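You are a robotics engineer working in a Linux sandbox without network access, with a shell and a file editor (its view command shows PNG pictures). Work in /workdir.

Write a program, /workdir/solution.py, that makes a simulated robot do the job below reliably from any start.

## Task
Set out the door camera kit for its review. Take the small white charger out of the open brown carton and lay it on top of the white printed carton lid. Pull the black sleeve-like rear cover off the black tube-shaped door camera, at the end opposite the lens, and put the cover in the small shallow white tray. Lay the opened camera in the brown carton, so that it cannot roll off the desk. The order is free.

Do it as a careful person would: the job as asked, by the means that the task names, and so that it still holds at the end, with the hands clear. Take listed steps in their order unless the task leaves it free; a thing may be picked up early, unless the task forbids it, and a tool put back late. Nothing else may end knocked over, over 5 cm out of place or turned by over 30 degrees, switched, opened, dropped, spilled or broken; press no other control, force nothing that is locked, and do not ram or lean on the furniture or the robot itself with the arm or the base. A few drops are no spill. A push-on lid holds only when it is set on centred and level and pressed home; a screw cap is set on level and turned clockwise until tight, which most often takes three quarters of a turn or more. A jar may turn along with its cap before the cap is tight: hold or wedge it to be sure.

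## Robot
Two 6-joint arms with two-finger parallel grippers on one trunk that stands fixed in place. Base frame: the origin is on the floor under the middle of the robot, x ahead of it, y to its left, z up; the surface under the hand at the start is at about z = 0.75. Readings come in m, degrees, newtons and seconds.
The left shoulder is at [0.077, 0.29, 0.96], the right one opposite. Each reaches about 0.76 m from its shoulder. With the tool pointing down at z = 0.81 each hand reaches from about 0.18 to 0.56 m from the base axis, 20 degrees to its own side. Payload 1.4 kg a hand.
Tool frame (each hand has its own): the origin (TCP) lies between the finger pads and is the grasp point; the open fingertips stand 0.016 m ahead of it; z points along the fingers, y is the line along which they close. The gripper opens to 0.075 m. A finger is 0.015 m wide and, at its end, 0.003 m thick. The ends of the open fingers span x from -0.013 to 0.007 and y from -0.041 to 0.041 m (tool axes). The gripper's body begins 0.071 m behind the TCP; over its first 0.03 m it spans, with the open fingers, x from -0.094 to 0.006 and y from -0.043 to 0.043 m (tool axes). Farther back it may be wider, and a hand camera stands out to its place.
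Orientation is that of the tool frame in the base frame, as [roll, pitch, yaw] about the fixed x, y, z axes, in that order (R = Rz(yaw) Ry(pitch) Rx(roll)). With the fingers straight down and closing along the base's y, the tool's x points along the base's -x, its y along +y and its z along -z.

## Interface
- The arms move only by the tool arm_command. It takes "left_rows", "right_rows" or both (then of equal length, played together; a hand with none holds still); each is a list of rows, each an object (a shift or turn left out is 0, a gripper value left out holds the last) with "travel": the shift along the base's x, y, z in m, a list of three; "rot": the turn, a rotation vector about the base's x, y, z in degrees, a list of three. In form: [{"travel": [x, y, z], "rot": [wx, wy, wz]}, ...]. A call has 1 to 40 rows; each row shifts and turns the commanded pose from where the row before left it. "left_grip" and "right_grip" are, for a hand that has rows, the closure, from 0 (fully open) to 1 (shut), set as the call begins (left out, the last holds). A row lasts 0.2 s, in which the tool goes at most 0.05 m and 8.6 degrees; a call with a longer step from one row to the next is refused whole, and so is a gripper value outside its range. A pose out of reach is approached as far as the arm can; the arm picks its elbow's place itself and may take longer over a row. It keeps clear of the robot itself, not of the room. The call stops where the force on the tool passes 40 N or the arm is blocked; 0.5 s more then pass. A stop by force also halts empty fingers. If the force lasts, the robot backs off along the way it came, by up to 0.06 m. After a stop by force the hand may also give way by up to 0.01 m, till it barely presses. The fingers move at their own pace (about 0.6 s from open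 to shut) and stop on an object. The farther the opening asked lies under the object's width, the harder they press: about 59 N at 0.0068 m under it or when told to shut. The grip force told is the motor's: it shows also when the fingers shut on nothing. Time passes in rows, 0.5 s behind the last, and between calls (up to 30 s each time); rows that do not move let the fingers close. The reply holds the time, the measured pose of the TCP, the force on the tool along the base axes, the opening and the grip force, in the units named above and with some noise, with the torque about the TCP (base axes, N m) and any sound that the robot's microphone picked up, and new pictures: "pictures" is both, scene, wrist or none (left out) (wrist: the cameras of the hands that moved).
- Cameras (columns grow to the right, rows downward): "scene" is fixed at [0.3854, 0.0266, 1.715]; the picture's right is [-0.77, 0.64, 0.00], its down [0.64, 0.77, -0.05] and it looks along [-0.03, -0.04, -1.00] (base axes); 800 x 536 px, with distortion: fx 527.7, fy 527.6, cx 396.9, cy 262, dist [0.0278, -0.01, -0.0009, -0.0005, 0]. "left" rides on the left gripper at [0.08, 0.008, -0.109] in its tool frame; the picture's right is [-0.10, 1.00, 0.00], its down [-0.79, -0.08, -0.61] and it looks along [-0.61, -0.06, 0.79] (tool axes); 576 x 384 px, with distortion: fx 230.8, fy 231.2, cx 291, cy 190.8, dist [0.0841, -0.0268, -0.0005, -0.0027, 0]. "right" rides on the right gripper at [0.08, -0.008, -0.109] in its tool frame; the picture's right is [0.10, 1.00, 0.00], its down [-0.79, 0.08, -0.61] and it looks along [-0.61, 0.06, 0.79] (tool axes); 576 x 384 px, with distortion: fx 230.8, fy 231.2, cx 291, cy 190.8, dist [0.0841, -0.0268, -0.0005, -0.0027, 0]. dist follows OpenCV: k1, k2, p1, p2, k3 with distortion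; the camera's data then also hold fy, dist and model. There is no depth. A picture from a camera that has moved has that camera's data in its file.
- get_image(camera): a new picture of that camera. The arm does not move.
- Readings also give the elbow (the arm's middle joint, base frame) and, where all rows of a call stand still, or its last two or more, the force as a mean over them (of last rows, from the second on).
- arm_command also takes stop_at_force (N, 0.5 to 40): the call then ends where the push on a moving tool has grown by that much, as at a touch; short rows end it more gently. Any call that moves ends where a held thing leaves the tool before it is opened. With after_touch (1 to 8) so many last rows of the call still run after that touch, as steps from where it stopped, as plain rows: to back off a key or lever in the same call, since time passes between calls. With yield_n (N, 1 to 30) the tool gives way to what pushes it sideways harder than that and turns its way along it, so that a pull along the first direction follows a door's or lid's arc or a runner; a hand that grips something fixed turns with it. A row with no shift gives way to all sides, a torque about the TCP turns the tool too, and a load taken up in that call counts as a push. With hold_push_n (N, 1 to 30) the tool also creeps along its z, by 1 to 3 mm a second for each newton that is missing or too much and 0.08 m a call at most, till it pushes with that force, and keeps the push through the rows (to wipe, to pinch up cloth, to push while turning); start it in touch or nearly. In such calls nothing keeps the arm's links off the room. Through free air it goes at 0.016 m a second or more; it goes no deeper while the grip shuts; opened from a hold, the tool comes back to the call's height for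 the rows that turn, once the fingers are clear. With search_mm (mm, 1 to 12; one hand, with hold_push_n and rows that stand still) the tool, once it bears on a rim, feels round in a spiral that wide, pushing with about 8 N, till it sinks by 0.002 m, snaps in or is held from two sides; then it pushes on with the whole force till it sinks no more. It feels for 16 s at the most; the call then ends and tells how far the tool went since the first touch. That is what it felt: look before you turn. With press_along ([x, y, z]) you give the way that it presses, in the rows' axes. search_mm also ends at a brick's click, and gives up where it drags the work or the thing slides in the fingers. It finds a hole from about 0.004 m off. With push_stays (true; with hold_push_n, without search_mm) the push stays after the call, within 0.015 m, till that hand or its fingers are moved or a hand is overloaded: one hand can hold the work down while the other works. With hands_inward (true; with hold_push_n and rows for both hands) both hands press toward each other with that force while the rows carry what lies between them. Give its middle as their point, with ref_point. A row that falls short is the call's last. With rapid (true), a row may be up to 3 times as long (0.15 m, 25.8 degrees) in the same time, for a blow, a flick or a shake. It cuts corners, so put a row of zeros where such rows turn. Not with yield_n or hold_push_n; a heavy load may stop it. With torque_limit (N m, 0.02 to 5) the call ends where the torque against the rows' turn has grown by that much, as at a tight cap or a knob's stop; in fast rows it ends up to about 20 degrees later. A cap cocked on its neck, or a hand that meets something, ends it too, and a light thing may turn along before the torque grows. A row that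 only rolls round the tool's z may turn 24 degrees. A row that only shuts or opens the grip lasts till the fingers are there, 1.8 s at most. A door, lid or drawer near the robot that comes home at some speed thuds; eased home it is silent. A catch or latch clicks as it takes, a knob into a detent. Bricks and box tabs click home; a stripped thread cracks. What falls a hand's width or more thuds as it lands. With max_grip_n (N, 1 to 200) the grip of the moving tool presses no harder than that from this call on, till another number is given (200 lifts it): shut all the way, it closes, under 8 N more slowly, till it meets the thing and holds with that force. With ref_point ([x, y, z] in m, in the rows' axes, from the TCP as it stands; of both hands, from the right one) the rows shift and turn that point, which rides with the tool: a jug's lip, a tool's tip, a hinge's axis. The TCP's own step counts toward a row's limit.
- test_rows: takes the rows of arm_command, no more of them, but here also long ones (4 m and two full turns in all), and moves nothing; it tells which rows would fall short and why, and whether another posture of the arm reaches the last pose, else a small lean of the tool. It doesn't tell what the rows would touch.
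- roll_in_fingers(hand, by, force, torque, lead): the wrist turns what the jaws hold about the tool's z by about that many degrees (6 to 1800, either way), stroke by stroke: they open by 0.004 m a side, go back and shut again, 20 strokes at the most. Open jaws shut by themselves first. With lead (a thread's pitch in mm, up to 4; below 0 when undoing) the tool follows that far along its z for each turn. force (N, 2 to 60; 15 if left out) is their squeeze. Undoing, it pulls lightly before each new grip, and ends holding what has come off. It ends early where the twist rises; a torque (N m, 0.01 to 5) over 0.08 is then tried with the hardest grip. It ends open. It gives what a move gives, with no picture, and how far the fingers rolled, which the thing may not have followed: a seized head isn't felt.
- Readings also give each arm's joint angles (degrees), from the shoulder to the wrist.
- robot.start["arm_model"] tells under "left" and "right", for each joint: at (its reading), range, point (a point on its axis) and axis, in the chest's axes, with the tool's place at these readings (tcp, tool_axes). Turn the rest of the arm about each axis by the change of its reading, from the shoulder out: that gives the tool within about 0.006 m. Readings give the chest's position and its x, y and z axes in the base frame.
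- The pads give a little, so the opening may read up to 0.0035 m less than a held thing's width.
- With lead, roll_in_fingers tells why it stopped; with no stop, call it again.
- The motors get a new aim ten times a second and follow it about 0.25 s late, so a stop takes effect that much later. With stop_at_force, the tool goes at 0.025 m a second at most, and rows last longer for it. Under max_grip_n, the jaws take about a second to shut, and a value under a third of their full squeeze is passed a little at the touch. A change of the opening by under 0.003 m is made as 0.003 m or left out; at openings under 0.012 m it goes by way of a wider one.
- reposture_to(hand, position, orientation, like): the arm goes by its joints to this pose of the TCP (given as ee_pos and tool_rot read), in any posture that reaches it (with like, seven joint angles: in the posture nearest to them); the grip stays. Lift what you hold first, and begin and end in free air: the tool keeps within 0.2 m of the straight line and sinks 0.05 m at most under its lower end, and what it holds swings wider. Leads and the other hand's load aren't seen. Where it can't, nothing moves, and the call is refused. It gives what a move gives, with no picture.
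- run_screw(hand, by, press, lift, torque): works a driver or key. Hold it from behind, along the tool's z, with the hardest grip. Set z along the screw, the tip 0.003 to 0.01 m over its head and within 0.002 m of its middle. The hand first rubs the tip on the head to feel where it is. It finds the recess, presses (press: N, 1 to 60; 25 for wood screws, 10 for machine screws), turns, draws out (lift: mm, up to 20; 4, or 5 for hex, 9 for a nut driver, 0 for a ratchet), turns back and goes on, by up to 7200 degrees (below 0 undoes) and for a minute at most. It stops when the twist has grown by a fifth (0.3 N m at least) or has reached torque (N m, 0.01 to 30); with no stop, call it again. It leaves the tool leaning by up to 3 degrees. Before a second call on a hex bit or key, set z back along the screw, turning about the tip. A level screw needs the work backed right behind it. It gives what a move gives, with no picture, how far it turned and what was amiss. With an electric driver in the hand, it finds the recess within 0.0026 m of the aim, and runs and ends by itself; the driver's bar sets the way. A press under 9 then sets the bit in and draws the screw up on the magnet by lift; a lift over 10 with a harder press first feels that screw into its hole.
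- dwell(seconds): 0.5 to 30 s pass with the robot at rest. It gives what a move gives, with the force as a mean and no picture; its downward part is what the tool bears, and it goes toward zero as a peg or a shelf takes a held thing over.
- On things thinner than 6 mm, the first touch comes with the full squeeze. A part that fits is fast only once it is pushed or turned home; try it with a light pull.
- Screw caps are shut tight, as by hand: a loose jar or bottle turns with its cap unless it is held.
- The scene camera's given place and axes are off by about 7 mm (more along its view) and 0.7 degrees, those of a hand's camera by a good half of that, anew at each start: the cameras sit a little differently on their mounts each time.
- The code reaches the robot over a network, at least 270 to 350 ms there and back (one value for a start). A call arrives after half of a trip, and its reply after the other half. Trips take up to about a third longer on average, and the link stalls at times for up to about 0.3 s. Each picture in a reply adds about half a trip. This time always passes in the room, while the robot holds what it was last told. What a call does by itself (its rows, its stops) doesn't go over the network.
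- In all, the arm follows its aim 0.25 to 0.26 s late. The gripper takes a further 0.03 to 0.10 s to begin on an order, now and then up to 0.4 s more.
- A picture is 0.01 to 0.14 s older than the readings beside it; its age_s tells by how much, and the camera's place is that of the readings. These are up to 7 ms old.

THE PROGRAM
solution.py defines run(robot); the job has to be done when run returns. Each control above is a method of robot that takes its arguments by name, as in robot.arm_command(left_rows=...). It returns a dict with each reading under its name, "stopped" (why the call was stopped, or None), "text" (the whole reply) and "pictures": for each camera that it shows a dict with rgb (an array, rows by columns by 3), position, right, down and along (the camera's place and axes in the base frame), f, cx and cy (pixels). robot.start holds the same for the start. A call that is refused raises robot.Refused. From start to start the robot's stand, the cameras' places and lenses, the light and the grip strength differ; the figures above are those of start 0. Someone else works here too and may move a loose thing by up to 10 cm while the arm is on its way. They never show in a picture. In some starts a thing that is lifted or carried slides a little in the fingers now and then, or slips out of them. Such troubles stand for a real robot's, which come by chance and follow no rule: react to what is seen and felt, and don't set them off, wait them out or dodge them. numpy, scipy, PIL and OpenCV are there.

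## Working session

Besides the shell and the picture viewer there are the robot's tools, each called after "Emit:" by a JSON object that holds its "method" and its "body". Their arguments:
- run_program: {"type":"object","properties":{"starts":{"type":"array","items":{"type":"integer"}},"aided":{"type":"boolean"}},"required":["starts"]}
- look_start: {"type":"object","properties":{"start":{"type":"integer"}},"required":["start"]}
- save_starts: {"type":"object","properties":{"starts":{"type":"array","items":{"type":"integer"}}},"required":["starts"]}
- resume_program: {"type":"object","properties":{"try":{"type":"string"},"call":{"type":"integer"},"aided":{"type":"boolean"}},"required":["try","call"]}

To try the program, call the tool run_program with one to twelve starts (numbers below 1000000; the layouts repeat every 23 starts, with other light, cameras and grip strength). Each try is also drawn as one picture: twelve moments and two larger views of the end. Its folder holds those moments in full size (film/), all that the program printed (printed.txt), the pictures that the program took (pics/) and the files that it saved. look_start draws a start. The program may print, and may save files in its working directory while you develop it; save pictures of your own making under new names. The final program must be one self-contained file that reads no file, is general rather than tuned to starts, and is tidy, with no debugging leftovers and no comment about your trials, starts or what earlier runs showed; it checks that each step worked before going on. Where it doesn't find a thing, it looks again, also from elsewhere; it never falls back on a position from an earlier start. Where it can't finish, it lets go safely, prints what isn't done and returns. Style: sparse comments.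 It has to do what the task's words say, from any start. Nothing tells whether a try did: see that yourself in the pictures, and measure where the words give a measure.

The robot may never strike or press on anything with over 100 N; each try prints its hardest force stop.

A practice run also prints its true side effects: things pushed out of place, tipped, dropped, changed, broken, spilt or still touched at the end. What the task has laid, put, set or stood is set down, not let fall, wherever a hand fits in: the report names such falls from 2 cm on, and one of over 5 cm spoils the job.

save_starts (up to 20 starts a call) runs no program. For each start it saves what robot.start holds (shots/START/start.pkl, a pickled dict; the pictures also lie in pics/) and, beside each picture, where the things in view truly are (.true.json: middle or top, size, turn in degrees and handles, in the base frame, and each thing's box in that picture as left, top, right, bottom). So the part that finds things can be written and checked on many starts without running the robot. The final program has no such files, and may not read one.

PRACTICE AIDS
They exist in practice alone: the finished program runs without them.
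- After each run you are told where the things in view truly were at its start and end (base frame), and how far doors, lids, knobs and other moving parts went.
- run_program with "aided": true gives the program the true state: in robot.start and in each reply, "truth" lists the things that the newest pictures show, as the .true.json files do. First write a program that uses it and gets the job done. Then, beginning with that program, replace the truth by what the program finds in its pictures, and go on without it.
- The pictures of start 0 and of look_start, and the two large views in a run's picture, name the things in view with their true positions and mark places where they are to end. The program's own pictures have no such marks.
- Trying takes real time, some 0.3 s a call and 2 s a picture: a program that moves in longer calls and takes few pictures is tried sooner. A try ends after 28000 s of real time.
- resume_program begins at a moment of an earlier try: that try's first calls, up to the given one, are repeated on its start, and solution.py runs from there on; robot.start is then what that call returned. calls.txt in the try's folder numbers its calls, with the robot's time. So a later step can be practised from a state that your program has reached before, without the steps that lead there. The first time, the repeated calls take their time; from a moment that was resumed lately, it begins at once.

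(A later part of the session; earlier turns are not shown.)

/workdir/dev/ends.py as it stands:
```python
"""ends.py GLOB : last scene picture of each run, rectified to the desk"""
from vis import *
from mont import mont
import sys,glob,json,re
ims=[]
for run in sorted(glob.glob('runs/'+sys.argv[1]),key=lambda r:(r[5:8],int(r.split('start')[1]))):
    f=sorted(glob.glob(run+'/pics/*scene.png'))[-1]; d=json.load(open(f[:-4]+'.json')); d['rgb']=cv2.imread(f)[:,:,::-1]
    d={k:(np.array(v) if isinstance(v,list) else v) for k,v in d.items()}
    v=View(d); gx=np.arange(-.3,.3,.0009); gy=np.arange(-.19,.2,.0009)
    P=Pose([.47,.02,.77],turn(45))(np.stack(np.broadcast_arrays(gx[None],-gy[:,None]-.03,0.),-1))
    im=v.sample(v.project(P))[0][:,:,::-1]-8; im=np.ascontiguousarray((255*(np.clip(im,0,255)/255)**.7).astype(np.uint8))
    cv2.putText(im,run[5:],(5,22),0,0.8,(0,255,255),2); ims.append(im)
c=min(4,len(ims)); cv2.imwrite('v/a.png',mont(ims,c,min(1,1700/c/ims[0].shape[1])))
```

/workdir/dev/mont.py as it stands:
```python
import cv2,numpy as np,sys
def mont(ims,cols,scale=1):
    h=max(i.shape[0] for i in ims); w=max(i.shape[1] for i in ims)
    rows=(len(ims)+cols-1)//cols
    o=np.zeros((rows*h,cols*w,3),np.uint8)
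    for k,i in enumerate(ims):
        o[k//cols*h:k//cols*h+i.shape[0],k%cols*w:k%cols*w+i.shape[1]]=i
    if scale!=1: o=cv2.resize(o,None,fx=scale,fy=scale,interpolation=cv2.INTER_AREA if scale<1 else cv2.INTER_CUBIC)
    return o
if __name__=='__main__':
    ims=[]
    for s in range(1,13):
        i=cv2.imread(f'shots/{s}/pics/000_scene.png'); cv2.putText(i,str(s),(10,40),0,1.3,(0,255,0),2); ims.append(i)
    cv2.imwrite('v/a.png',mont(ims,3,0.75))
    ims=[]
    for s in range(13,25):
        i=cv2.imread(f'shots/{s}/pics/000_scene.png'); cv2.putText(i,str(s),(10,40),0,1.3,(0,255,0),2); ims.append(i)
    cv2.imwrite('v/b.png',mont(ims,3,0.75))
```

```bash
cd /workdir && cat src/c_motion.py
```

```text
# ---------------------------------------------------------------- reach and room

JOINT_RANGE = np.array([[-148, 173], [-88, 118], [20, 175], [-88, 88], [2, 178], [-118, 118]])
FULL_OPENING = 0.075
PAD = np.array([-0.004, 0, 0.003])
GRIPPER = block(-0.094, 0.007, 0.09, -0.1, -0.06)
HAND_CAMERA = block(0.072, 0.104, 0.045, -0.135, -0.1)
FINGER_POINTS = np.array([(x, y, z) for z in np.arange(0.016, -0.06, -0.008)
                          for back, thick in [[np.interp(-z, [-s[0] for s in FINGER], [s[k] for s in FINGER]) for k in (1, 3)]]
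                          for x in np.linspace(back, 0.007, 4) for y in (0, thick)])
TOO_HARD = 30


def hold(name, pose):
    """The place by which a thing is taken: the camera by its waist or, if it stands, by the lens ring."""
    return pose([{"charger": -0.016, "cover": 0}.get(name, -0.036 if standing(pose) else -0.018), 0, 0])


class Load:
    """A thing between the fingers, which centre it and turn it square to themselves."""

    def __init__(self, name, pose, hand_pose):
        grip = hand_pose.inv * pose
        axis = max((1, 2), key=lambda k: abs(grip.R[1, k]))
        square = spin(np.cross(grip.R[:, axis] * np.sign(grip.R[1, axis]), [0, 1, 0]))
        self.name, self.source, self.grip = name, pose.p, Pose(grip.p * [1, 0, 1], square @ grip.R)
        self.tries = 0
        self.width = {"charger": 0.0375 if axis == 1 else 0.0215, "cover": 0.0302}.get(name, 0.030 if standing(pose) else 0.0235)

    @property
    def points(self):
        return self.grip(POINTS[self.name])

    @property
    def tilt(self):
        """How far the fingers lean toward the thing's rear end when it is level."""
        return math.degrees(math.atan2(self.grip.R[2, 0], -self.grip.R[0, 0]))


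def shoulder(hand):
    return np.array([0.06, 0.3 * SIDE[hand], 0.96])


def bearing(hand, point):
    return heading_of(point - shoulder(hand))


def joint_angles(hand, pose):
    """The angles of the six joints for a pose of the tool; the elbow's goes out of range where the arm is too short."""
    upper, fore = 0.264, 0.2522
    wrist = pose([-0.044, 0, -0.1663]) - shoulder(hand)
    azimuth = heading_of(wrist)
    m = turn(-azimuth) @ pose.R
    pitch = math.atan2(-m[2, 2], m[0, 2])
    out = math.hypot(wrist[0], wrist[1]) - 0.02 - 0.074 * math.cos(pitch)
    high = wrist[2] + 0.074 * math.sin(pitch)
    c = (out * out + high * high - upper ** 2 - fore ** 2) / (2 * upper * fore)
    bend = math.acos(np.clip(c, -1, 1)) - max(0, c - 1)
    lift = math.atan2(out, high) - math.atan2(fore * math.sin(bend), upper + fore * math.cos(bend))
    return np.degrees([0, lift, bend, pitch - lift - bend, math.asin(np.clip(m[1, 2], -1, 1)),
                       math.atan2(m[1, 0], m[1, 1])]) + [-SIDE[hand] * azimuth, 0, 13.8, 76.2, 90, 0]


def reach_margin(hand, pose):
    """Degrees left to the nearest joint limit; below 0 if out of reach."""
    q = joint_angles(hand, pose)
    return min((q - JOINT_RANGE[:, 0]).min(), (JOINT_RANGE[:, 1] - q).min())


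def within_reach(hand, pose):
    """The pose, drawn in toward the shoulder where that brings it within reach."""
    inward = -turn(bearing(hand, pose.p))[:, 0]
    return next((pose + d * inward for d in np.arange(0, 0.4, 0.005) if reach_margin(hand, pose + d * inward) > 3), pose)


def hand_points(opening):
    return np.vstack([(FINGER_POINTS + [0, opening / 2, 0]) * [1, side, 1] for side in (-1, 1)] + [GRIPPER, HAND_CAMERA])


def obstacles(world, box=None):
    """Upright slabs (pose, half sizes, top) for the known things; the box to be reached into is hollow."""
    slabs = []
    for name, pose in world.items():
        frame = Pose(pose.p, turn(pose.heading))
        points = frame.inv(pose(POINTS[name]))
        low, high = points.min(0), points.max(0)
        middle, (x, y, _), top = Pose(frame((low + high) / 2), frame.R), (high - low) / 2, pose.p[2] + high[2]
        if name == box != "lid":
            for side in (-1, 1):
                slabs.append((middle * Pose([side * (x + 0.008), 0, 0]), (0.01, y), top))
                slabs.append((middle * Pose([0, side * (y + 0.008), 0]), (x, 0.01), top))
        else:
            slabs.append((middle, (x, y), top))
    return slabs


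def gaps(points, slabs):
    least = np.ones(len(points))
    for frame, half, top in slabs:
        beyond = np.c_[np.abs((points - frame.p) @ frame.R[:, :2]) - half, points[:, 2] - top]
        least = np.minimum(least, np.linalg.norm(np.maximum(beyond, 0), axis=1) + np.minimum(beyond.max(1), 0))
    return least


def strain(hand, pose, opening, slabs, desk):
    """What speaks against a pose of the tool: joints near their limits, a stretched arm, other things near."""
    margin = min(reach_margin(hand, pose), reach_margin(hand, pose + 0.04 * UP))
    if margin < 0:
        return math.inf
    local = hand_points(opening)
    points = pose(local)
    room = np.minimum(gaps(points, slabs), points[:, 2] - desk)
    lacking = (0.15 * np.linalg.norm(local, axis=1) - room).max()
    stretch = min(max(0, 50 - joint_angles(hand, pose)[2]) / 6, 3)
    return (max(0, 22 - margin) / 8) ** 2 + stretch ** 2 + (max(0, lacking) / 0.004) ** 2 + np.clip(-room.min() / 0.001, 0, 5)


def cheapest(options, further_cost, limit):
    """The best of (cost, option) pairs, with a further cost that is reckoned only where it matters."""
    best = (limit, None)
    for cost, option in sorted(options, key=lambda o: o[0]):
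        if cost >= min(best[0], TOO_HARD):
            break
        best = min(best, (cost + further_cost(option), option), key=lambda o: o[0])
    return best


def viewpoint(hand, point, heading):
    """A pose from which the hand's camera sees a place on the desk well clear of the fingers."""
    options = []
    for tilt, roll in itertools.product(range(10, 50, 5), range(-20, 21, 5)):
        R = tool(heading, tilt, roll)
        pose = Pose([point[0], point[1], DESK + 0.02] - R @ [0.015, 0, 0.135], R)
        options.append(((tilt / 20) ** 2 + (roll / 12) ** 2 + (max(0, 16 - reach_margin(hand, pose)) / 6) ** 2, pose))
    return min(options, key=lambda o: o[0])[1]


def can_pull(hand, load, margin=0):
    """Whether the camera is held so that both hands stay clear of the desk while the cover is pulled."""
    return hand == "left" and load.name == "camera" and 15 + margin < load.tilt < 48 - margin and load.tries < 4


def set_down(hand, load, world, box, spot, heading, span):
    """Cost and pose of the tool for laying a load on a spot, its heading within a span of the given one."""
    floor, options = floor_of(box, world), []
    slabs = obstacles(world, box)
    sides = [slab for slab in slabs if slab[2] > floor + 0.001]
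    fair_lean = 6 if box == "carton" else 12 if "camera" in load.name else 24
    for swing, tilt, roll in itertools.product(range(-180, 180, 15), range(-12, 61, 4), (0, -8, 8, -16, 16, -26, 26)):
        if abs(wrap(heading + swing - bearing(hand, spot))) < 115:
            R = tool(heading + swing, tilt, roll)
            axis = R @ load.grip.R[:, 0]
            lean = math.degrees(math.asin(min(1, abs(axis[2]))))
            off = abs(wrap(heading_of(axis) - heading))
            off = off if load.name == "camera" else min(off, 180 - off)
            cost = (lean / fair_lean) ** 2 + (off / span) ** 2
            if load.name == "cover":
                cost = min(cost, 4 + ((90 - lean) / 6) ** 2)
            options.append((cost + (roll / (12 if load.name == "charger" else 20)) ** 2, R))

    def placed(R):
        # A leaning thing tips back from its lower end when it is let go.
        axis, lengthwise = R @ load.grip.R[:, 0], POINTS[load.name][:, 0]
        thing = resting(load.name, spot - 0.022 * axis[2] * axis, R @ load.grip.R, floor)
        return thing * Pose([-(lengthwise.min() + lengthwise.max()) / 2, 0, 0]) * load.grip.inv

    def further_cost(R):
        pose = placed(R)
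        cost = strain(hand, pose, load.width + 0.01, slabs, floor - FLOORS.get(box, 0))
        return cost if cost > TOO_HARD else cost + (max(0, 0.008 - gaps(pose(load.points), sides).min()) / 0.003) ** 2

    cost, R = cheapest(options, further_cost, TOO_HARD)
    if R is None:
        return cost, None
    pose = placed(R)
    return cost, pose + (floor - pose(load.points)[:, 2].min()) * UP


def set_down_in_goal(hand, load, world):
    box = GOALS[load.name]
    span = {"carton": 15, "tray": 40, "lid": 100}[box]
    return set_down(hand, load, world, box, world[box].p, world[box].heading, span)


def set_down_on_desk(hand, load, world):
    """Lays a load on the bare desk between the boxes, turned for the hand that takes it next."""
    corners = np.array([load.source, *(world[box].p for box in BOXES if box in world)])
    shares = np.array(list(itertools.product(range(6), repeat=len(corners)))[1:])
    spots = np.unique(np.round(shares @ corners / shares.sum(1, keepdims=True) / 0.025) * [0.025, 0.025, 0], axis=0) + DESK * UP
    reach = np.max([np.linalg.norm(spots - shoulder(each), axis=1) for each in HANDS], 0)
    crowding = np.maximum(0, 0.075 - gaps(spots, obstacles(world)))
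    taker = "right" if load.name == "cover" else "left"
    for spot in spots[np.argsort(reach + 4 * crowding)[:25]]:
        _, pose = set_down(hand, load, world, None, spot, bearing(taker, spot), 50)
        if pose:
            return pose
    return None


def walled_off(points, box, world):
    """Whether any of the points lies at or beyond the carton's wall, seen from a box or from the desk."""
    inside = box == "carton"
    return "carton" in world and any(within(p, "carton", world["carton"], 0.004 if inside else -0.003) != inside for p in points)


def choose_grasp(hand, name, world):
    """Cost and (pose of the tool, opening) of the best grasp, with an eye to where the thing goes next."""
    pose, others = world[name], {other: at for other, at in world.items() if other != name}
    box, floor = box_under(pose.p, world), pose(POINTS[name])[:, 2].min()
    slabs = obstacles(others, box)
    if name == "charger":
        headings = heading_of(min(pose.R.T[1:], key=lambda axis: abs(axis[2]))) + np.array([-90, 90])
    else:
        headings = np.arange(0, 360, 30) if standing(pose) else pose.heading + np.array([0, 180])
    options = []
    for heading, tilt, roll, room in itertools.product(headings, range(-10, 71, 5), (0, -6, 6, -13, 13, -22, 22), (0.03, 0.018)):
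        if abs(wrap(heading - bearing(hand, pose.p))) < 120:
            R = tool(heading, tilt, roll)
            grasp = Pose(hold(name, pose) - R @ PAD, R)
            opening = Load(name, pose, grasp).width + room
            if walled_off(grasp([[0, side * opening / 2, FINGER[0][0]] for side in (-1, 1)]), box, world):
                continue
            rise = max(0, floor + 0.004 - grasp(hand_points(opening)[:-16])[:, 2].min())
            wish = (tilt - (-5 if standing(pose) else 30)) / 9 if "camera" in name else tilt / 30
            cost = wish ** 2 + (rise / 0.006) ** 2 + (roll / (8 if name == "charger" else 18)) ** 2 + 3 * (room < 0.03)
            cost += strain(hand, grasp + rise * UP, opening, slabs, floor - FLOORS.get(box, 0))
            options.append((cost, (grasp + rise * UP, opening)))
    onward = {}

    def further_cost(option):
        load = Load(name, pose, option[0])
        key = round(load.tilt)
        if key not in onward:
            if can_pull(hand, load, 4):
                load.name, others_left = "opened camera", {each: at for each, at in others.items() if each in BOXES}
            else:
                others_left = others
            onward[key] = set_down_in_goal(hand, load, others_left)[0] if load.name in GOALS else TOO_HARD
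        return min(onward[key], 15)

    return cheapest(options, further_cost, 2 * TOO_HARD)


def choose_drag(hand, name, world):
    """Pose in which shut fingers press on a thing, or None, and the shift that draws it into the clear."""
    points, box = world[name](POINTS[name]), box_under(world[name].p, world)
    slabs = obstacles({other: at for other, at in world.items() if other != name}, box)
    spot = np.r_[hold(name, world[name])[:2], points[:, 2].max() - 0.013]
    shift = max((0.03 * turn(h)[:, 0] for h in range(0, 360, 15)),
                key=lambda s: min(gaps(points + s, slabs).min(), 0.04) - 0.1 * norm(spot + s - shoulder(hand)))
    options = []
    for swing, tilt, roll in itertools.product(range(-90, 91, 15), range(0, 61, 10), (0, -12, 12)):
        R = tool(bearing(hand, spot) + swing, tilt, roll)
        pose = Pose(spot - 0.2 * shift - R @ [0.002, 0, FINGER[0][0]], R)
        options.append(((tilt / 20) ** 2 + (roll / 12) ** 2 + strain(hand, pose, 0, slabs, DESK - 0.01), pose))
    return cheapest(options, lambda pose: strain(hand, pose + shift, 0, slabs, DESK - 0.01), TOO_HARD)[1], shift


# ---------------------------------------------------------------- the arms

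CARRYING_HEIGHT = DESK + 0.085
CLEAR_OF_CARTON = DESK + 0.115
PASSING_HEIGHT = DESK + 0.12


class Arms:
    def __init__(self, robot, world):
        self.robot, self.reading, self.world = robot, robot.start, world
        self.aim = {hand: self.pose(hand) for hand in HANDS}
        self.held = {}
        self.mount_error = {hand: self.calibrate(hand) for hand in HANDS}

    def pose(self, hand):
        R = Rotation.from_euler("xyz", self.reading[hand + "_tool_rot"], degrees=True).as_matrix()
        return Pose(self.reading[hand + "_ee_pos"], R)

    def opening(self, hand):
        return self.reading[hand + "_opening"]

    def calibrate(self, hand):
        """How far from their given place the hand's camera sees the fingertips."""
        pose, view = self.pose(hand), View(self.reading["pictures"][hand])
        share, seen = fit(view, fingertips(self.opening(hand)), pose, [0.006] * 3 + [0.01] * 3, 0.012)
        return pose.inv(seen.p) if share > 0.5 else np.zeros(3)

    def view(self, camera):
        if camera == "scene":
            return View(self.robot.get_image(camera="scene")["pictures"]["scene"])
        self.play({camera: [self.aim[camera]]}, pictures="wrist")
        pose = self.pose(camera)
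        view = View(self.reading["pictures"][camera], -pose.R @ self.mount_error[camera])
        for part in [*fingers(self.opening(camera)), GRIPPER * [1, 1.5, 1]]:
            view.hide(pose(part))
        if camera in self.held:
            load = self.held[camera]
            view.hide(pose(load.grip(np.vstack(SHAPES[load.name]))), 5)
        return view

    def play(self, paths, **options):
        """Runs lists of poses, one row each, and checks that nothing was met or lost."""
        count = max(map(len, paths.values()))
        for first in range(0, count, 40):
            rows = {hand + "_rows": [] for hand in paths}
            for (hand, path), k in itertools.product(paths.items(), range(first, min(count, first + 40))):
                pose, before = path[min(k, len(path) - 1)], self.aim[hand]
                rows[hand + "_rows"].append({"travel": (pose.p - before.p).tolist(),
                                             "rot": angle_between(pose.R, before.R).tolist()})
                self.aim[hand] = pose
            try:
                self.reading = self.robot.arm_command(**rows, **options)
                stopped = self.reading["stopped"]
            except self.robot.Refused as refusal:
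                stopped = str(refusal)
            short = [hand for hand in paths if stopped or f"{hand} hand out of reach" in self.reading["text"]]
            self.aim.update({hand: self.pose(hand) for hand in short})
            lost = [hand for hand in self.held if self.opening(hand) < 0.012]
            if lost:
                raise Retry(" and ".join(f"the {self.held.pop(hand).name} slipped out" for hand in lost))
            if stopped:
                raise Retry(f"the arm was stopped: {stopped}")
            if short:
                return

    @staticmethod
    def line(start, goal, step=0.015):
        twist = angle_between(goal.R, start.R)
        count = max(1, math.ceil(norm(goal.p - start.p) / step), math.ceil(norm(twist) / 8.2))
        return [Pose(start.p + t * (goal.p - start.p), spin(np.radians(t * twist)) @ start.R)
                for t in np.arange(1, count + 1) / count]

    def raised(self, hand, pose):
        points, height = hand_points(self.opening(hand)), PASSING_HEIGHT
        if hand in self.held:
            over_carton = "carton" in self.world and within(pose.p, "carton", self.world["carton"], -0.045)
            points, height = np.vstack([points, self.held[hand].points]), CLEAR_OF_CARTON if over_carton else CARRYING_HEIGHT
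        return pose + max(0, height - pose(points)[:, 2].min()) * UP

    def route(self, hand, goal):
        """Up, across and down, turning the tool the way round that the wrist allows."""
        def angles(pose):
            h, roll, dip = Rotation.from_matrix(pose.R * [-1, 1, -1]).as_euler("ZXY", degrees=True)
            return np.array([bearing(hand, pose.p) + wrap(h - bearing(hand, pose.p)), -dip, roll])

        start = self.aim[hand]
        a, b = angles(start), angles(goal)
        count = max(1, math.ceil(norm(goal.p - start.p) / 0.03), math.ceil(np.abs(b - a).sum() / 8))
        across_top = [within_reach(hand, self.raised(hand, Pose(start.p + t * (goal.p - start.p), tool(*(a + t * (b - a))))))
                      for t in np.linspace(0, 1, count + 1)]
        path = self.line(start, across_top[0])
        for pose in [*across_top, across_top[-1]]:
            path += self.line(path[-1], pose, 0.04)
        return path + self.line(path[-1], within_reach(hand, goal))

    def travel(self, hand, goal, opening=None):
        options = {} if opening is None else {hand + "_grip": max(0, 1 - opening / FULL_OPENING)}
        for _ in range(2):
            path = self.route(hand, goal)
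            self.play({hand: path}, **options)
            if norm(self.pose(hand).p - path[-1].p) < 0.025:
                return
            self.aim[hand] = self.pose(hand)
        raise Retry(f"the {hand} hand did not get where it was sent")

    def shift(self, hand, by, step=0.015):
        self.play({hand: self.line(self.aim[hand], self.aim[hand] + by, step)})

    def settle(self, hand, goal, tries=1):
        """Corrects the aim until the soft joints have brought the tool to the goal; returns what is left."""
        for _ in range(tries):
            now, aim = self.pose(hand), self.aim[hand]
            if norm(goal.p - now.p) < 0.002 and norm(angle_between(goal.R, now.R)) < 2 or norm(aim.p - now.p) > 0.035:
                break
            self.play({hand: self.line(aim, Pose(aim.p + goal.p - now.p, goal.R @ now.R.T @ aim.R), 0.008)})
        return norm(goal.p - self.pose(hand).p)

    def sink(self, hand, goal):
        """Lowers open fingers to a goal; tells whether nothing was in their way."""
        self.settle(hand, goal + 0.01 * UP)
        return self.settle(hand, goal) < 0.014 and self.settle(hand, goal, tries=2) < 0.008

    def jaws(self, hand, opening):
        self.play({hand: [self.aim[hand]] * 3}, **{hand + "_grip": max(0, 1 - opening / FULL_OPENING)})

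    def grip(self, hand, load):
        """Shuts the fingers, and keeps them shut only on something as wide as the load."""
        before = self.opening(hand)
        self.jaws(hand, 0)
        width = self.opening(hand)
        if not -0.0032 < width - load.width < (0.0032 if "camera" in load.name else 0.001):
            self.jaws(hand, before)
            raise Retry(f"the fingers shut to {width * 1000:.0f} mm, which is not the {load.name}")
        self.held[hand] = load

    def release(self, hand):
        self.jaws(hand, self.held.pop(hand).width + 0.012)

    def stand_by(self, *hands):
        """Takes empty hands out of the scene camera's way, and loaded ones back over the desk."""
        paths = {}
        for hand in hands or HANDS:
            if hand in self.held:
                goal = Pose([0.40, -0.25 if hand == "right" else 0.06, 0.86], tool(-40 * SIDE[hand], 35))
            else:
                goal = Pose([0.24, 0.50 * SIDE[hand], 0.98], tool(45 * SIDE[hand], 10))
            if norm(self.pose(hand).p - goal.p) > 0.035:
                paths[hand] = self.route(hand, goal)
        if paths:
            self.play(paths)
```

```bash
cd /workdir && cat src/b_vision.py
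```

```text
# ---------------------------------------------------------------- pictures

# How red, green and blue change, in proportion, from outside an edge to its inside;
# the fourth number tells how much the opposite change counts.
BLACK = np.array([-2.2, -0.6, 1.0, -1])
WHITE = np.array([-3.0, 0.5, 4.0, -1])
GREY = np.array([-4.0, 0.0, 4.0, -1])
DARK = np.array([-0.8, -0.8, -0.8, -1])
TEAL = np.array([-2.5, 1.0, 0.5, -1])
BROWN = np.array([1.5, -1.0, -1.8, -1])
METAL = np.array([-0.8, -0.8, -0.8, 1])
CARD = np.array([-1.3, -1.3, -1.3, 0.5])
DARK_IN = {None: BLACK, "carton": GREY, "lid": DARK, "tray": DARK}
PALE = ("lid", "tray", "charger")
PATCHES = {"carton": (BROWN, 0.08), "lid": (WHITE, 0.09), "tray": (WHITE, 0.06), "charger": (WHITE, 0.04),
           "camera": (BLACK, 0.055), "opened camera": (BLACK, 0.05), "cover": (BLACK, 0.035)}
STRIPE = (-0.064, 0.064, -0.042, -0.023, 0.022)
PRINTED_RING = (-0.040, 0.011, 0.022)
NEARBY = 0.04
FAR_SPREAD = (0.01, 0.01, 0.001, 0.01, 0.01, 8)
NEAR_SPREAD = (0.015, 0.015, 0.008, 3, 3, 8)
FAR_SCORE = {"lid": 0.62, "carton": 0.46, "tray": 0.58, "charger": 0.66, "camera": 0.55, "opened camera": 0.5, "cover": 0.55}
NEAR_SCORE = {**FAR_SCORE, "camera": 0.58, "opened camera": 0.67, "cover": 0.72}


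class View:
    def __init__(self, picture, shift=0.0):
        u, _, vt = np.linalg.svd(np.c_[picture["right"], picture["down"], picture["along"]])
        self.camera = Pose(np.array(picture["position"]) + shift, u @ vt)
        self.focal = np.array([picture["f"], picture.get("fy", picture["f"])])
        self.centre = np.array([picture["cx"], picture["cy"]])
        self.lens = picture.get("dist", np.zeros(5))
        rgb = cv2.GaussianBlur(picture["rgb"].astype(np.float32), (0, 0), 0.7) + 8
        self.pixels = np.dstack([rgb, np.ones(rgb.shape[:2], np.float32)])

    def project(self, points):
        local = (points - self.camera.p) @ self.camera.R
        depth = np.maximum(local[..., 2], np.maximum(np.hypot(local[..., 0], local[..., 1]) / 1.9, 1e-3))
        x, y = local[..., 0] / depth, local[..., 1] / depth
        k1, k2, p1, p2, k3 = self.lens
        r = x * x + y * y
        gain = 1 + r * (k1 + r * (k2 + r * k3))
        return np.stack([x * gain + 2 * p1 * x * y + p2 * (r + 2 * x * x),
                         y * gain + 2 * p2 * x * y + p1 * (r + 2 * y * y)], -1) * self.focal + self.centre

    def sample(self, pixels):
        """Colours at a grid of places in the picture, and whether it shows them."""
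        values = cv2.remap(self.pixels, pixels.astype(np.float32), None, cv2.INTER_LINEAR, borderValue=(8, 8, 8, 0))
        return values[..., :3], values[..., 3] > 0.99

    def hide(self, points, margin=3):
        hull = cv2.convexHull(np.round(self.project(points)).astype(np.int32))
        shown = self.pixels[..., 3].copy()
        cv2.fillConvexPoly(shown, hull, 0)
        cv2.polylines(shown, [hull], True, 0, 2 * margin)
        self.pixels[..., 3] = shown

    def pixel_size(self, point):
        return norm(point - self.camera.p) / self.focal[0]


def across(tangents):
    return tangents[:, ::-1] * [1, -1] / np.maximum(np.linalg.norm(tangents, axis=1, keepdims=True), 1e-12)


def silhouette(parts, eye, spacing, screens=()):
    """Points and tangents along the outline of convex parts, anticlockwise, where no screen meets it."""
    axis = np.vstack(parts).mean(0) - eye
    basis = turn(heading_of(axis), 0, -math.degrees(math.asin(axis[2] / norm(axis))))[:, [2, 1, 0]]

    def flat(points):
        local = (points - eye) @ basis
        return local[:, :2] / local[:, 2:] * norm(axis)

    rings = []
    for part in [*parts, *screens]:
        ring = part[cv2.convexHull(flat(part).astype(np.float32), returnPoints=False).ravel()]
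        rings.append(np.vstack([ring, ring[:1]]))
    flats = [flat(ring) for ring in rings]
    sides = [np.diff(corners, axis=0) for corners in flats]
    points, tangents = [], []
    for k, ring in enumerate(rings[:len(parts)]):
        lengths = np.linalg.norm(sides[k], axis=1)
        ends = np.cumsum(lengths)
        places = np.arange(spacing / 2, ends[-1], spacing)
        side = np.searchsorted(ends, places)
        along = np.diff(ring, axis=0)[side] / lengths[side, None]
        on_ring = ring[side + 1] - along * (ends[side] - places)[:, None]
        free, on_flat = np.ones(len(side), bool), flat(on_ring)
        for other in set(range(len(rings))) - {k}:
            normals = across(sides[other])
            free &= (on_flat @ normals.T - (flats[other][1:] * normals).sum(1)).max(1) > (1e-4 if other < k else -1e-4)
        points.append(on_ring[free])
        tangents.append(along[free])
    return np.vstack(points), np.vstack(tangents)


def border(x0, x1, y0, y1, z, spacing):
    """Points and tangents along a level rectangle, anticlockwise from above."""
    xs, ys = (np.linspace(a, b, 2 * math.ceil((b - a) / spacing) + 1)[1::2] for a, b in ((x0, x1), (y0, y1)))
    points = [(x, y, z) for y in (y0, y1) for x in xs] + [(x, y, z) for x in (x0, x1) for y in ys]
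    return np.array(points), np.repeat([[1, 0, 0], [-1, 0, 0], [0, -1, 0], [0, 1, 0]], [len(xs)] * 2 + [len(ys)] * 2, 0)


def rim(name, inset, z, spacing):
    x, y = BOXES[name][0] / 2 - inset, BOXES[name][1] / 2 - inset
    return border(-x, x, -y, y, z, spacing)


def seen_over_rim(points, eye, margin):
    """Which points in the carton's frame its walls leave in sight."""
    x, y, z = BOXES["carton"]
    through = points + (eye - points) * np.maximum(z - points[:, 2:], 0) / np.maximum(eye[2] - points[:, 2:], 1e-3)
    return (points[:, 2] > z) | (np.abs(through[:, :2]) < [x / 2 - margin, y / 2 - margin]).all(1)


def edges(name, box=None, box_pose=None):
    """The model of a thing on the desk or in a box: it gives its edges' points, tangents and colours."""
    def model(pose, eye, spacing):
        local = pose.inv(eye)
        if name == "carton":
            points, tangents = rim(name, 0.002, 0.002, spacing)
            seen = seen_over_rim(points, local, 0.004)
            outline, along = silhouette(SHAPES[name], local, spacing)
            walls = outline[:, 2] < BOXES[name][2] - 0.001
            groups = [(*rim(name, 0.001, BOXES[name][2], spacing), CARD), (points[seen], tangents[seen], DARK),
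                      (outline[walls], along[walls], CARD)]
        elif name == "tray":
            groups = [(*rim(name, 0, BOXES[name][2], spacing), WHITE)]
        elif name == "lid":
            groups = [(*silhouette(SHAPES[name], local, spacing), WHITE), (*border(*STRIPE, spacing), TEAL)]
        elif "camera" in name:
            ring, *body = SHAPES[name]
            groups = [(*silhouette(body, local, spacing, [ring]), DARK_IN[box])]
            if local[0] - LENS[0, 0] < -0.35 * norm(local - LENS[0]):
                groups += [(*silhouette([LENS], local, spacing), DARK), (*silhouette([ring], local, spacing), METAL),
                           (*silhouette([body[2][:24]], local, spacing, [ring, *body[:2]]), DARK)]
            else:
                groups.append((*silhouette([ring], local, spacing, body), GREY))
        else:
            groups = [(*silhouette(SHAPES[name], local, spacing), WHITE if name in PALE else DARK_IN[box])]
        points, tangents = pose(np.vstack([g[0] for g in groups])), np.vstack([g[1] for g in groups]) @ pose.R.T
        colours = np.vstack([np.tile(g[2], (len(g[0]), 1)) for g in groups])
        seen = seen_over_rim(box_pose.inv(points), box_pose.inv(eye), 0.008) if box == "carton" else np.ones(len(points), bool)
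        return (points[seen], tangents[seen], colours[seen]) if seen.sum() > 0.3 * len(seen) else (points, tangents, colours)
    return model


def rear_end(pose, eye, spacing):
    """The model of the cover seen end-on: a dark disc round a darker hole."""
    outlines = [silhouette([lathe((0.018, radius))], pose.inv(eye), radius / 6) for radius in (0.0155, 0.0069)]
    points, tangents = map(np.vstack, zip(*outlines))
    return pose(points), tangents @ pose.R.T, np.tile(DARK, (len(points), 1))


def fingertips(opening):
    def model(pose, eye, spacing):
        outlines = [silhouette([finger], pose.inv(eye), 0.0015) for finger in fingers(opening, 3)]
        points, tangents = map(np.vstack, zip(*outlines))
        near = points[:, 2] > FINGER[2][0] + 0.0005
        return pose(points[near]), tangents[near] @ pose.R.T, np.tile(DARK, (near.sum(), 1))
    return model


def response(change, colours):
    """How well changes of colour across edges agree with what is expected there."""
    colours = colours.astype(np.float32)
    signed = np.einsum("ijk,ik->ij", change, colours[:, :3])
    return np.maximum(signed, -colours[:, 3:] * signed)


def fit(view, model, pose, spread, reach):
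    """Moves a pose until the model's edges lie on the picture's; returns the share of them that do, and it.

    spread tells how far the pose may shift along, and turn about, the base axes.
    """
    size = view.pixel_size(pose.p)
    stiffness = np.r_[spread[:3], np.radians(spread[3:])] ** -2.0
    amounts, share, now = np.zeros(6), 0.0, pose
    for width in [*np.geomspace(max(reach / size, 2.5), 2.5, 6), 2.5, 2.5]:
        points, tangents, colours = model(now, view.camera.p, max(0.002, 2 * size))
        if len(points) < 8:
            return 0.0, pose
        at, rows = view.project(points), np.arange(len(points))
        normals = -across(view.project(points + 1e-4 * tangents) - at)
        steps = np.arange(-math.ceil(width) - 2, math.ceil(width) + 2.1, 0.5)
        rgb, shown = view.sample(at[:, None] + steps[:, None] * normals[:, None])
        steps, shown = steps[2:-2], shown[:, :-4] & shown[:, 4:]
        strength = response((rgb[:, :-4] - rgb[:, 4:]) / rgb.mean(1, keepdims=True), colours) * shown
        peaks = (strength[:, 1:-1] >= np.maximum(strength[:, :-2], strength[:, 2:])) & shown[:, :-2] & shown[:, 2:]
        merit = np.tanh(np.maximum(strength[:, 1:-1], 0) / 0.8) * peaks * np.exp(-(steps[1:-1] / width) ** 2)
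        best = merit.argmax(1)
        a, b, c = (strength[rows, best + k] for k in range(3))
        offsets = steps[best + 1] + 0.25 * np.clip((c - a) / np.maximum(2 * b - a - c, 1e-6), -1, 1)
        trust = np.tanh(np.maximum(b, 0) / 0.25) * peaks[rows, best]
        axes = np.eye(3)[:, None]
        motions = np.concatenate([axes + 0 * points, np.cross(axes, points - now.p)])
        slopes = ((view.project(points + 1e-4 * motions) - at) * normals).sum(2).T / 1e-4
        step = np.zeros(6)
        for _ in range(4):
            weights = 0.3 * trust / (1 + ((offsets - slopes @ step) / (0.5 * width)) ** 2) ** 2
            step = np.linalg.solve(slopes.T * weights @ slopes + np.diag(stiffness),
                                   slopes.T * weights @ offsets - amounts * stiffness)
        amounts += step
        now = Pose(pose.p + amounts[:3], spin(amounts[3:]) @ pose.R)
        agreement = trust * np.exp(-((offsets - slopes @ step) / max(1.2, 0.0012 / size)) ** 2)
        share = agreement.sum() / max(shown[:, len(steps) // 2].sum(), 0.6 * len(at))
    return share, now


def plane_map(view, plane, cell, count):
    """The logarithms of the colours on a square of a plane, and where the picture shows it."""
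    grid = np.arange(-count, count + 1) * cell
    rgb, shown = view.sample(view.project(plane(np.stack(np.broadcast_arrays(grid[:, None], grid, 0.0), -1))))
    return np.log(cv2.GaussianBlur(rgb, (0, 0), 0.7)), shown


def scan(view, model, poses, plane, radius, step=0.004):
    """Slides each pose about along a plane; returns the best score and place of each."""
    cell, count, pad = 0.002, round(radius / 0.002), 55
    logs, shown = plane_map(view, plane, cell, count + pad)
    stride, logs, shown = [len(logs), 1], logs.reshape(-1, 3), shown.ravel()
    shifts = np.array(list(itertools.product(range(-count, count + 1, round(step / cell)), repeat=2)))
    starts = (shifts + count + pad) @ stride
    eye, found = plane.inv(view.camera.p), []

    def on_plane(points):
        rays = plane.inv(points) - eye
        return eye[:2] - rays[:, :2] * eye[2] / rays[:, 2:]

    for pose in poses if shown[starts].any() else []:
        points, tangents, colours = model(pose, view.camera.p, 0.007)
        at = on_plane(points)
        normals = across(on_plane(points + 1e-4 * tangents) - at)
        inner, outer = (np.clip(np.round((at + side * normals) / cell), -pad, pad).astype(int) @ stride
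                        for side in (-step, step))
        inner, outer = inner[:, None] + starts, outer[:, None] + starts
        seen = shown[inner] & shown[outer]
        votes = np.tanh(response(logs.take(inner, 0) - logs.take(outer, 0), colours) / 0.6) * seen
        scores = votes.sum(0) / np.maximum(seen.sum(0), 0.7 * len(at) + 1e-6)
        found.append((scores.max(), pose + plane.R[:, :2] @ shifts[scores.argmax()] * cell))
    return found


def patches(view, name, centre, radius, count=10):
    """Places on the desk whose colour stands out from their surroundings as the thing's does."""
    colour, size = PATCHES[name]
    cell, half = 0.003, round(radius / 0.003) + 20
    logs, shown = plane_map(view, Pose([*centre[:2], DESK + 0.015]), cell, half)
    logs[~shown] = np.median(logs[shown], 0) if shown.any() else 0
    blobs = cv2.GaussianBlur(logs @ colour[:3].astype(np.float32), (0, 0), size / cell / 4)
    ring = [np.roll(blobs, np.round(size / cell * turn(h)[:2, 0]).astype(int), (0, 1)) for h in range(0, 360, 30)]
    contrast = (blobs - np.sort(ring, 0)[-3]) * shown
    peaks = np.argwhere((contrast == cv2.dilate(contrast, np.ones((15, 15)))) & (contrast > 0.1))
    peaks = sorted((p for p in peaks if np.abs(p - half).max() * cell < radius), key=lambda p: -contrast[tuple(p)])
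    return [centre[:2] + (p - half) * cell for p in peaks[:count]]


def overlap(view, name, pose, box, world):
    """How well the patch of the thing's colour in the picture covers its shape and no more."""
    def painted(parts):
        mask = np.zeros(view.pixels.shape[:2], np.uint8)
        for part in parts:
            cv2.fillConvexPoly(mask, cv2.convexHull(np.round(view.project(part) * 8).astype(np.int32)), 1, shift=3)
        return mask

    def carton_face(at, z):
        return painted([at(rim("carton", 0.002, z, 0.005)[0])])

    top = BOXES["carton"][2]
    shape = carton_face(pose, 0) & carton_face(pose, top) if name == "carton" else painted(map(pose, SHAPES[name]))
    shown = (view.pixels[..., 3] > 0) & (carton_face(world[box], top) > 0 if box == "carton" else True)
    gap = cv2.distanceTransform(1 - shape, cv2.DIST_L2, 3) * view.pixel_size(pose.p)
    inner, outer = (np.log(view.pixels[part & shown, :3]) for part in (gap == 0, (gap > 0.002) & (gap < 0.014)))
    if min(len(inner), len(outer)) < 20:
        return 0.0
    red, _, blue = np.median(inner, 0)
    darker = np.median(outer[:, 0]) - np.percentile(inner[:, 0], 80 if name == "tray" else 50)
    if name == "carton":
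        toned = red - blue > 0.3
    else:
        toned = -0.7 < red - blue < 0.5 and (darker < (-0.5 if box == "carton" else 0.3)) == (name in PALE)
    if not toned:
        return -0.5
    colour = DARK if name == "carton" else WHITE if name in PALE else DARK_IN[box]
    inner, outer = inner @ colour[:3], outer @ colour[:3]
    between = (np.median(inner) + np.median(outer)) / 2
    return (inner > between).mean() - (outer > between).mean()


def postures(name, box, world):
    """All the ways in which a thing can rest."""
    half, full = np.arange(0, 180, 7.5), np.arange(0, 360, 7.5)
    if name in BOXES:
        return [turn(h) for h in (full if name == "lid" else half)]
    if name == "cover":
        return [turn(h) for h in half[::2]] + [turn(0, 0, 90)]
    if name == "charger":
        leaning = [turn(world[box].heading + h, 0, LEAN) for h in (0, 90, 180, 270)] if box == "carton" else []
        return leaning + [turn(h) @ R for h in full[::2] for R in (turn(), turn(0, 90))] + [turn(h, 0, -90) for h in half[::2]]
    return [turn(h, 0, -3) for h in full] + [turn(0, 0, 90)]


def possible(name, pose, box, world):
    if name in BOXES:
        return True
    if box_under(pose.p, world) != box:
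        return False
    if box == "carton" and name == "charger" and 0.5 < -pose.R[2, 0] < 0.97:
        return not within(pose([-0.032, 0, 0]), box, world[box], 0.02)
    if box == "carton":
        return all(within(end, box, world[box], -0.002) for end in pose(np.vstack(SHAPES[name]))[::5])
    if box == "lid" and (name == "cover" or standing(pose)):
        return norm((pose.p - world[box](PRINTED_RING))[:2]) > 0.03
    return True


def candidates(view, name, world, box, centre, radius, heights=(0,)):
    """Rough places of a thing around a centre, in a box or on the desk."""
    found = []
    for floor in floor_of(box, world) + np.array(heights):
        poses = [resting(name, centre, R, floor) for R in postures(name, box, world)]
        plane = Pose([*centre[:2], floor + (BOXES[name][2] if name in BOXES else 0.017)])
        found += scan(view, edges(name, box, world.get(box)), poses, plane, radius)
    return sorted([(score, pose, box) for score, pose in found if possible(name, pose, box, world)], key=lambda f: -f[0])


def alike(a, b, shift, degrees):
    return norm(a.p - b.p) < shift and norm(angle_between(a.R, b.R)) < degrees


def best_fit(view, name, world, rough, spread):
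    """Fits the likeliest of the rough places; returns the best one's score and pose."""
    def favour(pose):
        return 0.06 * (name in world and name not in BOXES and alike(pose, world[name], 0.035, 25))

    best, tried = (0.0, None), []
    for score, pose, box in sorted(rough, key=lambda f: -f[0] - 2 * favour(f[1])):
        if len(tried) < 8 and not any(alike(pose, other, 0.012, 12) for other in tried):
            tried.append(pose)
            share, pose = fit(view, edges(name, box, world.get(box)), pose, spread, 0.007)
            score = (score + share + overlap(view, name, pose, box, world)) / 3 + favour(pose)
            best = max(best, (score, pose), key=lambda f: f[0])
    return best


def search(view, name, world, centre, radius, ruled_out=()):
    """The pose of a thing within a radius of a centre, on the desk or in a box; None if it isn't seen."""
    from_afar, wide = view.camera.p[2] > DESK + 0.5, radius > NEARBY
    spread, heights, least = (FAR_SPREAD, (0,), FAR_SCORE) if from_afar else (NEAR_SPREAD, (-0.012, 0, 0.012), NEAR_SCORE)

    def best_round(spots):
        rough = [f for spot in spots for f in candidates(view, name, world, None, spot, NEARBY, heights)[:max(4, 30 // len(spots))]]
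        for box in BOXES if name not in BOXES else ():
            if box in world and norm((world[box].p - centre)[:2]) < radius + 0.04 and (name != "charger" or box == "carton"):
                rough += candidates(view, name, world, box, world[box].p, 0.06)
        rough = [f for f in rough if all(norm((f[1].p - place)[:2]) > 0.03 for place in ruled_out)]
        return best_fit(view, name, world, rough, spread)

    score, pose = best_round([centre, *(patches(view, name, centre, radius) if wide else [])])
    if name in BOXES and pose and norm((pose.p - centre)[:2]) > 0.02:
        score, pose = max((score, pose), best_round([pose.p]), key=lambda f: f[0])
    return pose if score > (least[name] if wide else max(least[name], FAR_SCORE[name] + 0.15)) else None


def track(view, name, model, pose, radius):
    """Finds a thing again that is known to lie near a pose; None if it doesn't."""
    ray = view.camera.p - pose.p
    square = turn(heading_of(ray), 0, -math.degrees(math.asin(ray[2] / norm(ray))))[:, [1, 2, 0]]
    starts = [pose * Pose([x, 0, 0]) for x in (np.arange(-0.032, 0.033, 0.004) if name == "carton" else [0])]
    for step in (0.002, 0.004):
        rough = []
        for middle in pose.p + np.outer((-0.01, 0, 0.01), square[:, 2]):
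            poses = [Pose(middle, turn(h) @ pose.R) for h in (-8, 0, 8)]
            rough += scan(view, model, poses, Pose(middle, square), radius, step)
        starts += [start for _, start in sorted(rough, key=lambda f: -f[0])[:3]]
    share, seen = max((fit(view, model, start, NEAR_SPREAD, 0.007) for start in starts), key=lambda f: f[0])
    return seen if share > (0.56 if "camera" in name or name == "carton" else 0.7) else None


def lid_top(view, pose):
    logs, shown = plane_map(view, pose * Pose([0, 0, BOXES["lid"][2]]), 0.002, 31)
    return cv2.GaussianBlur(logs.mean(2), (0, 0), 1.0)[:, 11:-11], shown[:, 11:-11]


def lying_on_lid(view, pose, bare):
    """Where something pale lies on the lid, by what has changed since it was seen bare."""
    top, shown = lid_top(view, pose)
    shown = cv2.erode((shown & bare[1]).astype(np.uint8), np.ones((7, 7))) > 0
    if shown.mean() < 0.6:
        return None
    change = (top - bare[0] - np.median((top - bare[0])[shown])) * shown
    change -= cv2.GaussianBlur(change, (0, 0), 12)
    if not 0.045 < (np.abs(change) > 0.18).mean() < 0.4:
        return None
    x, y = (np.argwhere(change > 0.1).mean(0) - [31, 20]) * 0.002
    return pose * Pose([x, y, FLOORS["lid"] + 0.011])
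```

```bash
cd /workdir && ls dev && cat dev/sub.py && cat dev/spy.py && cat drop.sh && cat dev/clr.py && ls runs | tail -30
```

```text
aided1.py
c_motion_old.py
clean.py
clr.py
crop.py
data.py
drep.py
dropper.py
e1.py
e2.py
elbow.py
ends.py
f.py
fing.py
first.py
geo.py
gr.py
inject.py
kin0.py
lib0.py
lv.py
m.py
mont.py
mover.py
movers.py
pics.py
pl.py
plan.py
reachmap.py
rep.py
replay.py
resume.py
scores.py
show.py
show2.py
slide.py
slips.py
solution_aided.py
spy.py
src_026
stack.py
sub.py
t.py
t39.py
t42.py
tab.py
tcarton.py
tcarton2.py
tcarton3.py
tcarton4.py
tcover.py
thand.py
tmargin.py
tpost.py
tr.py
trace.py
tscene.py
tscene2.py
tsurvey.py
ttone.py
ttone2.py
ttrack.py
ttube.py
upright.py
vis.py
when.py
why.py
zoom.py
zv.py
def sub(f,*pairs):
    s=open(f).read()
    for a,b in pairs:
        assert s.count(a)==1,(f,a,s.count(a))
        s=s.replace(a,b)
    open(f,'w').write(s)


# ======== dev logging
import pickle, inspect as _inspect, time as _time, traceback as _tb
LOG = []
def _tag():
    out = []
    for f in _inspect.stack(0)[2:]:
        if f.function in ('pick','put_down','pull_cover','lay','survey','hunt','inspect','follow','confirm','take_cover','stand_by','grip','line_up','sink','plan_grasp','draw_clear','release','settle','travel','shift','view','finish'):
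            L = f.frame.f_locals
            out.append(f.function + (':' + L['name'] if f.function in ('pick','inspect','hunt') else ':' + L['load'].name if f.function=='put_down' and 'load' in L else ''))
    return '/'.join(out[::-1])
class Spy:
    def __init__(s, robot):
        s.r = robot; s.start = robot.start; s.Refused = robot.Refused
        LOG.append(dict(tag='start', call='start', kw={}, r=dict(robot.start), notes=[]))
    def __getattr__(s, k):
        def f(**kw):
            r = getattr(s.r, k)(**kw)
            r2 = {a: b for a, b in r.items() if a != 'text'}
            r2['heard'] = r.get('heard','') + ' '.join(l[:150] for l in r['text'].split('\n') if ' hand ' in l[:12])
            LOG.append(dict(tag=_tag(), call=k, kw={a: b for a, b in kw.items() if 'rows' not in a}, r=r2, notes=[], aim={h: (JOB[0].arms.aim[h].p, JOB[0].arms.aim[h].R) for h in HANDS}))
            return {a: b for a, b in r.items() if a != 'truth'}
        return f
JOB = []
_ji = Job.__init__
def _init(self, robot): JOB.append(self); _ji(self, robot)
Job.__init__ = _init
def _p(p): return None if p is None else (p.p, p.R)
_bf = best_fit
def best_fit(view, name, world, rough, spread):
    q, p = _bf(view, name, world, rough, spread)
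    LOG[-1]['notes'].append(dict(kind='fit', name=name, score=q, pose=_p(p), cam=_p(view.camera), world={k: _p(v) for k, v in world.items()})); return q, p
_tr = track
def track(view, name, model, pose, radius):
    global fit
    f0 = fit; rec = []
    def f(*a): r = f0(*a); rec.append(r); return r
    fit = f
    try: p = _tr(view, name, model, pose, radius)
    finally: fit = f0
    q, b = max(rec, key=lambda r: r[0])
    pts = model(b, view.camera.p, 0.003)[0]
    LOG[-1]['notes'].append(dict(kind='track', name=name, score=q, pose=_p(b), prior=_p(pose), cam=_p(view.camera), pts=pts)); return p
_ll = lying_on_lid
def lying_on_lid(view, pose, bare):
    p = _ll(view, pose, bare); LOG[-1]['notes'].append(dict(kind='onlid', score=float(p is not None), pose=_p(p), lid=_p(pose), cam=_p(view.camera))); return p
_run = run
_print = print
def print(*a):
    _print(f'[{len(LOG)-1}]', *a); LOG[-1]['notes'].append(dict(kind='print', text=' '.join(map(str, a))))
def run(robot):
    t = _time.process_time()
    try: _run(Spy(robot))
    except Exception: _print(_tb.format_exc()[-900:])
    _print(f'calls {len(LOG)} cpu {_time.process_time()-t:.0f}')
    pickle.dump(LOG, open('log.pkl', 'wb'))
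#!/bin/bash
cd /workdir; ./build.sh >/dev/null
echo -e "\n$1" >> solution.py; cat dev/dropper.py >> solution.py; python3 -m py_compile solution.py; rm -rf __pycache__; wc -l solution.py
from vis import *
import pickle,sys
from mont import mont
def P(t): return None if t is None else Pose(*t)
ims=[]
for a in sys.argv[1:]:
    run,ks=a.split(':'); log=pickle.load(open(f'runs/{run.replace("_","_start")}/log.pkl','rb'))
    for k in map(int,ks.split(',')):
        w=[n for l in log[:k+1] for n in l['notes'] if 'world' in n][-1]['world']; w={a:P(b) for a,b in w.items()}
        l=log[k]; n=[n for n in l['notes'] if 'cam' in n][-1]; c=list(l['r']['pictures'])[0]
        v=View(l['r']['pictures'][c]); v.camera=P(n['cam']); hp=hand_pose(l['r'],c)
        ims.append(draw(v,[(edges('carton'),w['carton'],(0,255,0)),(fingertips(l['r'][c+'_opening']),hp,(0,0,255)),(edges('charger'),P(n['pose']),(255,128,0))],size=480,label=f'{run}:{k}',half=170,centre=(288,150)))
        print(run,k,'tips in carton',np.round(w['carton'].inv(hp([[.007,s*l['r'][c+'_opening']/2,.016] for s in (-1,1)]))*1000).tolist(),'hold',np.round(w['carton'].inv(hold('charger',P(n['pose'])))*1000))
cv2.imwrite('v/a.png',mont(ims,3))
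024_start57
024_start58
024_start59
025_start60
025_start61
025_start62
025_start63
025_start64
025_start65
025_start66
025_start67
026_start10077
026_start1068
026_start11078
026_start12079
026_start2069
026_start3070
026_start4071
026_start5072
026_start6073
026_start7074
026_start8075
026_start9076
027_start12079
027_start2069
027_start6073
028_start3
028_start60
028_start61
028_start63
```

```bash
cd /workdir && export OMP_NUM_THREADS=1 && python3 dev/ends.py '026_*' && cat dev/tpost.py && cat dev/rep.py
```

```text
from vis import *
import pickle,sys,glob,multiprocessing as mp
def P(t): return None if t is None else Pose(*t)
cases=[]
for run in sorted(sum([glob.glob('runs/'+g) for g in sys.argv[1:]],[])):
    log=pickle.load(open(run+'/log.pkl','rb')); T={}; seen=set()
    for k,l in enumerate(log):
        T.update({t['name']:t for t in l['r'].get('truth',[])})
        ns=[n for n in l['notes'] if n['kind']=='fit' and n['name']=='charger' and 'world' in n]
        if not ns or 'usb charger' not in T or 'hunt' in l['tag']: continue
        t=T['usb charger']; w=true_world(T); z=t['centre'][2]
        if z>0.78 or t['tilt']!=90: continue
        cam,pic=list(l['r']['pictures'].items())[0]
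        key=(tuple(np.round(np.array(t['centre'])/.006)),round(t['yaw']/8),tuple(np.round(np.array(pic['position'])/.03)))
        if key in seen: continue
        seen.add(key)
        cases.append((run[5:].replace('start','')+':'+str(k),cam,pic,ns[0],Pose(t['centre'],turn(t['yaw']+90,90*(z>.766))),box_under(w['charger'].p,w),[l['r'].get(cam+x) for x in ('_ee_pos','_tool_rot','_opening')]))
def one(i):
    c=cases[i]
    tag,cam,pic,n,true,box,h=c; v=View(pic); v.camera=P(n['cam']); w={a:P(b) for a,b in n['world'].items()}; w.pop('charger',None)
    if cam!='scene':
        hp=Pose(h[0],Rotation.from_euler('xyz',h[1],degrees=True).as_matrix())
        for part in [*fingers(h[2]),GRIPPER*[1,1.5,1]]: v.hide(hp(part))
    rec=[]
    def f(*a): r=BF(*a); rec.append(r); return r
    G['best_fit']=f; search(v,'charger',w,true.p,0.06)
    s,p=rec[0]
    ok=p is not None and (abs(true.R[2,2])<.7 or abs(wrap(2*(p.heading-true.heading)))<30) and (abs(p.R[2,2])>.7)==(abs(true.R[2,2])>.7) and abs(p.R[2,0])<.3
    near=[r for r in candidates(v,'charger',w,box,true.p,0.04,(-0.012,0,0.012) if box is None and cam!='scene' else (0,)) if (abs(true.R[2,2])<.7 or abs(wrap(2*(r[1].heading-true.heading)))<32) and abs(r[1].R[2,0])<.3 and (abs(r[1].R[2,2])>.7)==(abs(true.R[2,2])>.7)]
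    s2,p2=BF(v,'charger',w,near,FAR_SPREAD if cam=='scene' else NEAR_SPREAD)
    if not ok and p2 and p and cam!='scene': cv2.imwrite(f'v/t_{i:03}.png',draw(v,[(edges('charger'),p,(0,0,255)),(edges('charger'),p2,(0,255,0))],size=300,label=f'{tag} {s:.2f} {s2:.2f}'))
    return tag,cam=='scene',box,abs(true.R[2,2])<.7,ok,s,s2
BF=G['best_fit']
with mp.Pool(2) as p: r=p.map(one,range(len(cases)))
import collections
from mont import mont
fs=sorted(glob.glob('v/t_*.png'))
if fs: cv2.imwrite('v/a.png',mont([cv2.imread(f) for f in fs[:15]],5)); [os.remove(f) for f in fs]
C=collections.defaultdict(list)
for x in r: C[('scene' if x[1] else 'hand',x[2],'edge' if x[3] else 'flat')].append(x)
for k,v in sorted(C.items(),key=str): print(k,sum(x[4] for x in v),'/',len(v),'min ok',min([round(x[5],2) for x in v if x[4]],default=None),' '.join(f'{x[0]}({x[5]:.2f}|{x[6]:.2f})' for x in v if not x[4]))
from vis import *
import pickle,sys,glob
for run in sorted(sum([glob.glob('runs/'+g) for g in sys.argv[1:]],[]),key=lambda r:(r[5:8],int(r.split('start')[1]))):
    try: log=pickle.load(open(run+'/log.pkl','rb'))
    except Exception: continue
    T={}; ev=[]
    for k,l in enumerate(log):
        T.update({t['name']:t for t in l['r'].get('truth',[])})
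        if l['tag'].endswith('/grip') and l['tag'].startswith('pick'): ev.append(l['tag'][5:8])
        if 'hunt' in l['tag'] and 'H' not in ev[-1:]: ev.append('H')
        ev+=['!'+n['text'][15:45] for n in l['notes'] if n['kind']=='print']
    w=true_world(T); s=''
    for a,b,k in (('cover','tray','rear cover'),('charger','lid','usb charger'),('camera','carton','door camera')):
        if a in w and b in w: s+=f" {a[:3]}{np.round(w[b].inv(w[a].p)*1000).astype(int)}h{wrap(2*(w[a].heading-w[b].heading))/2:.0f}t{T[k]['tilt']}"
    print(run[5:].replace('start',''),len(log),s,ev if ev!=['cha','cam'] else '')
```

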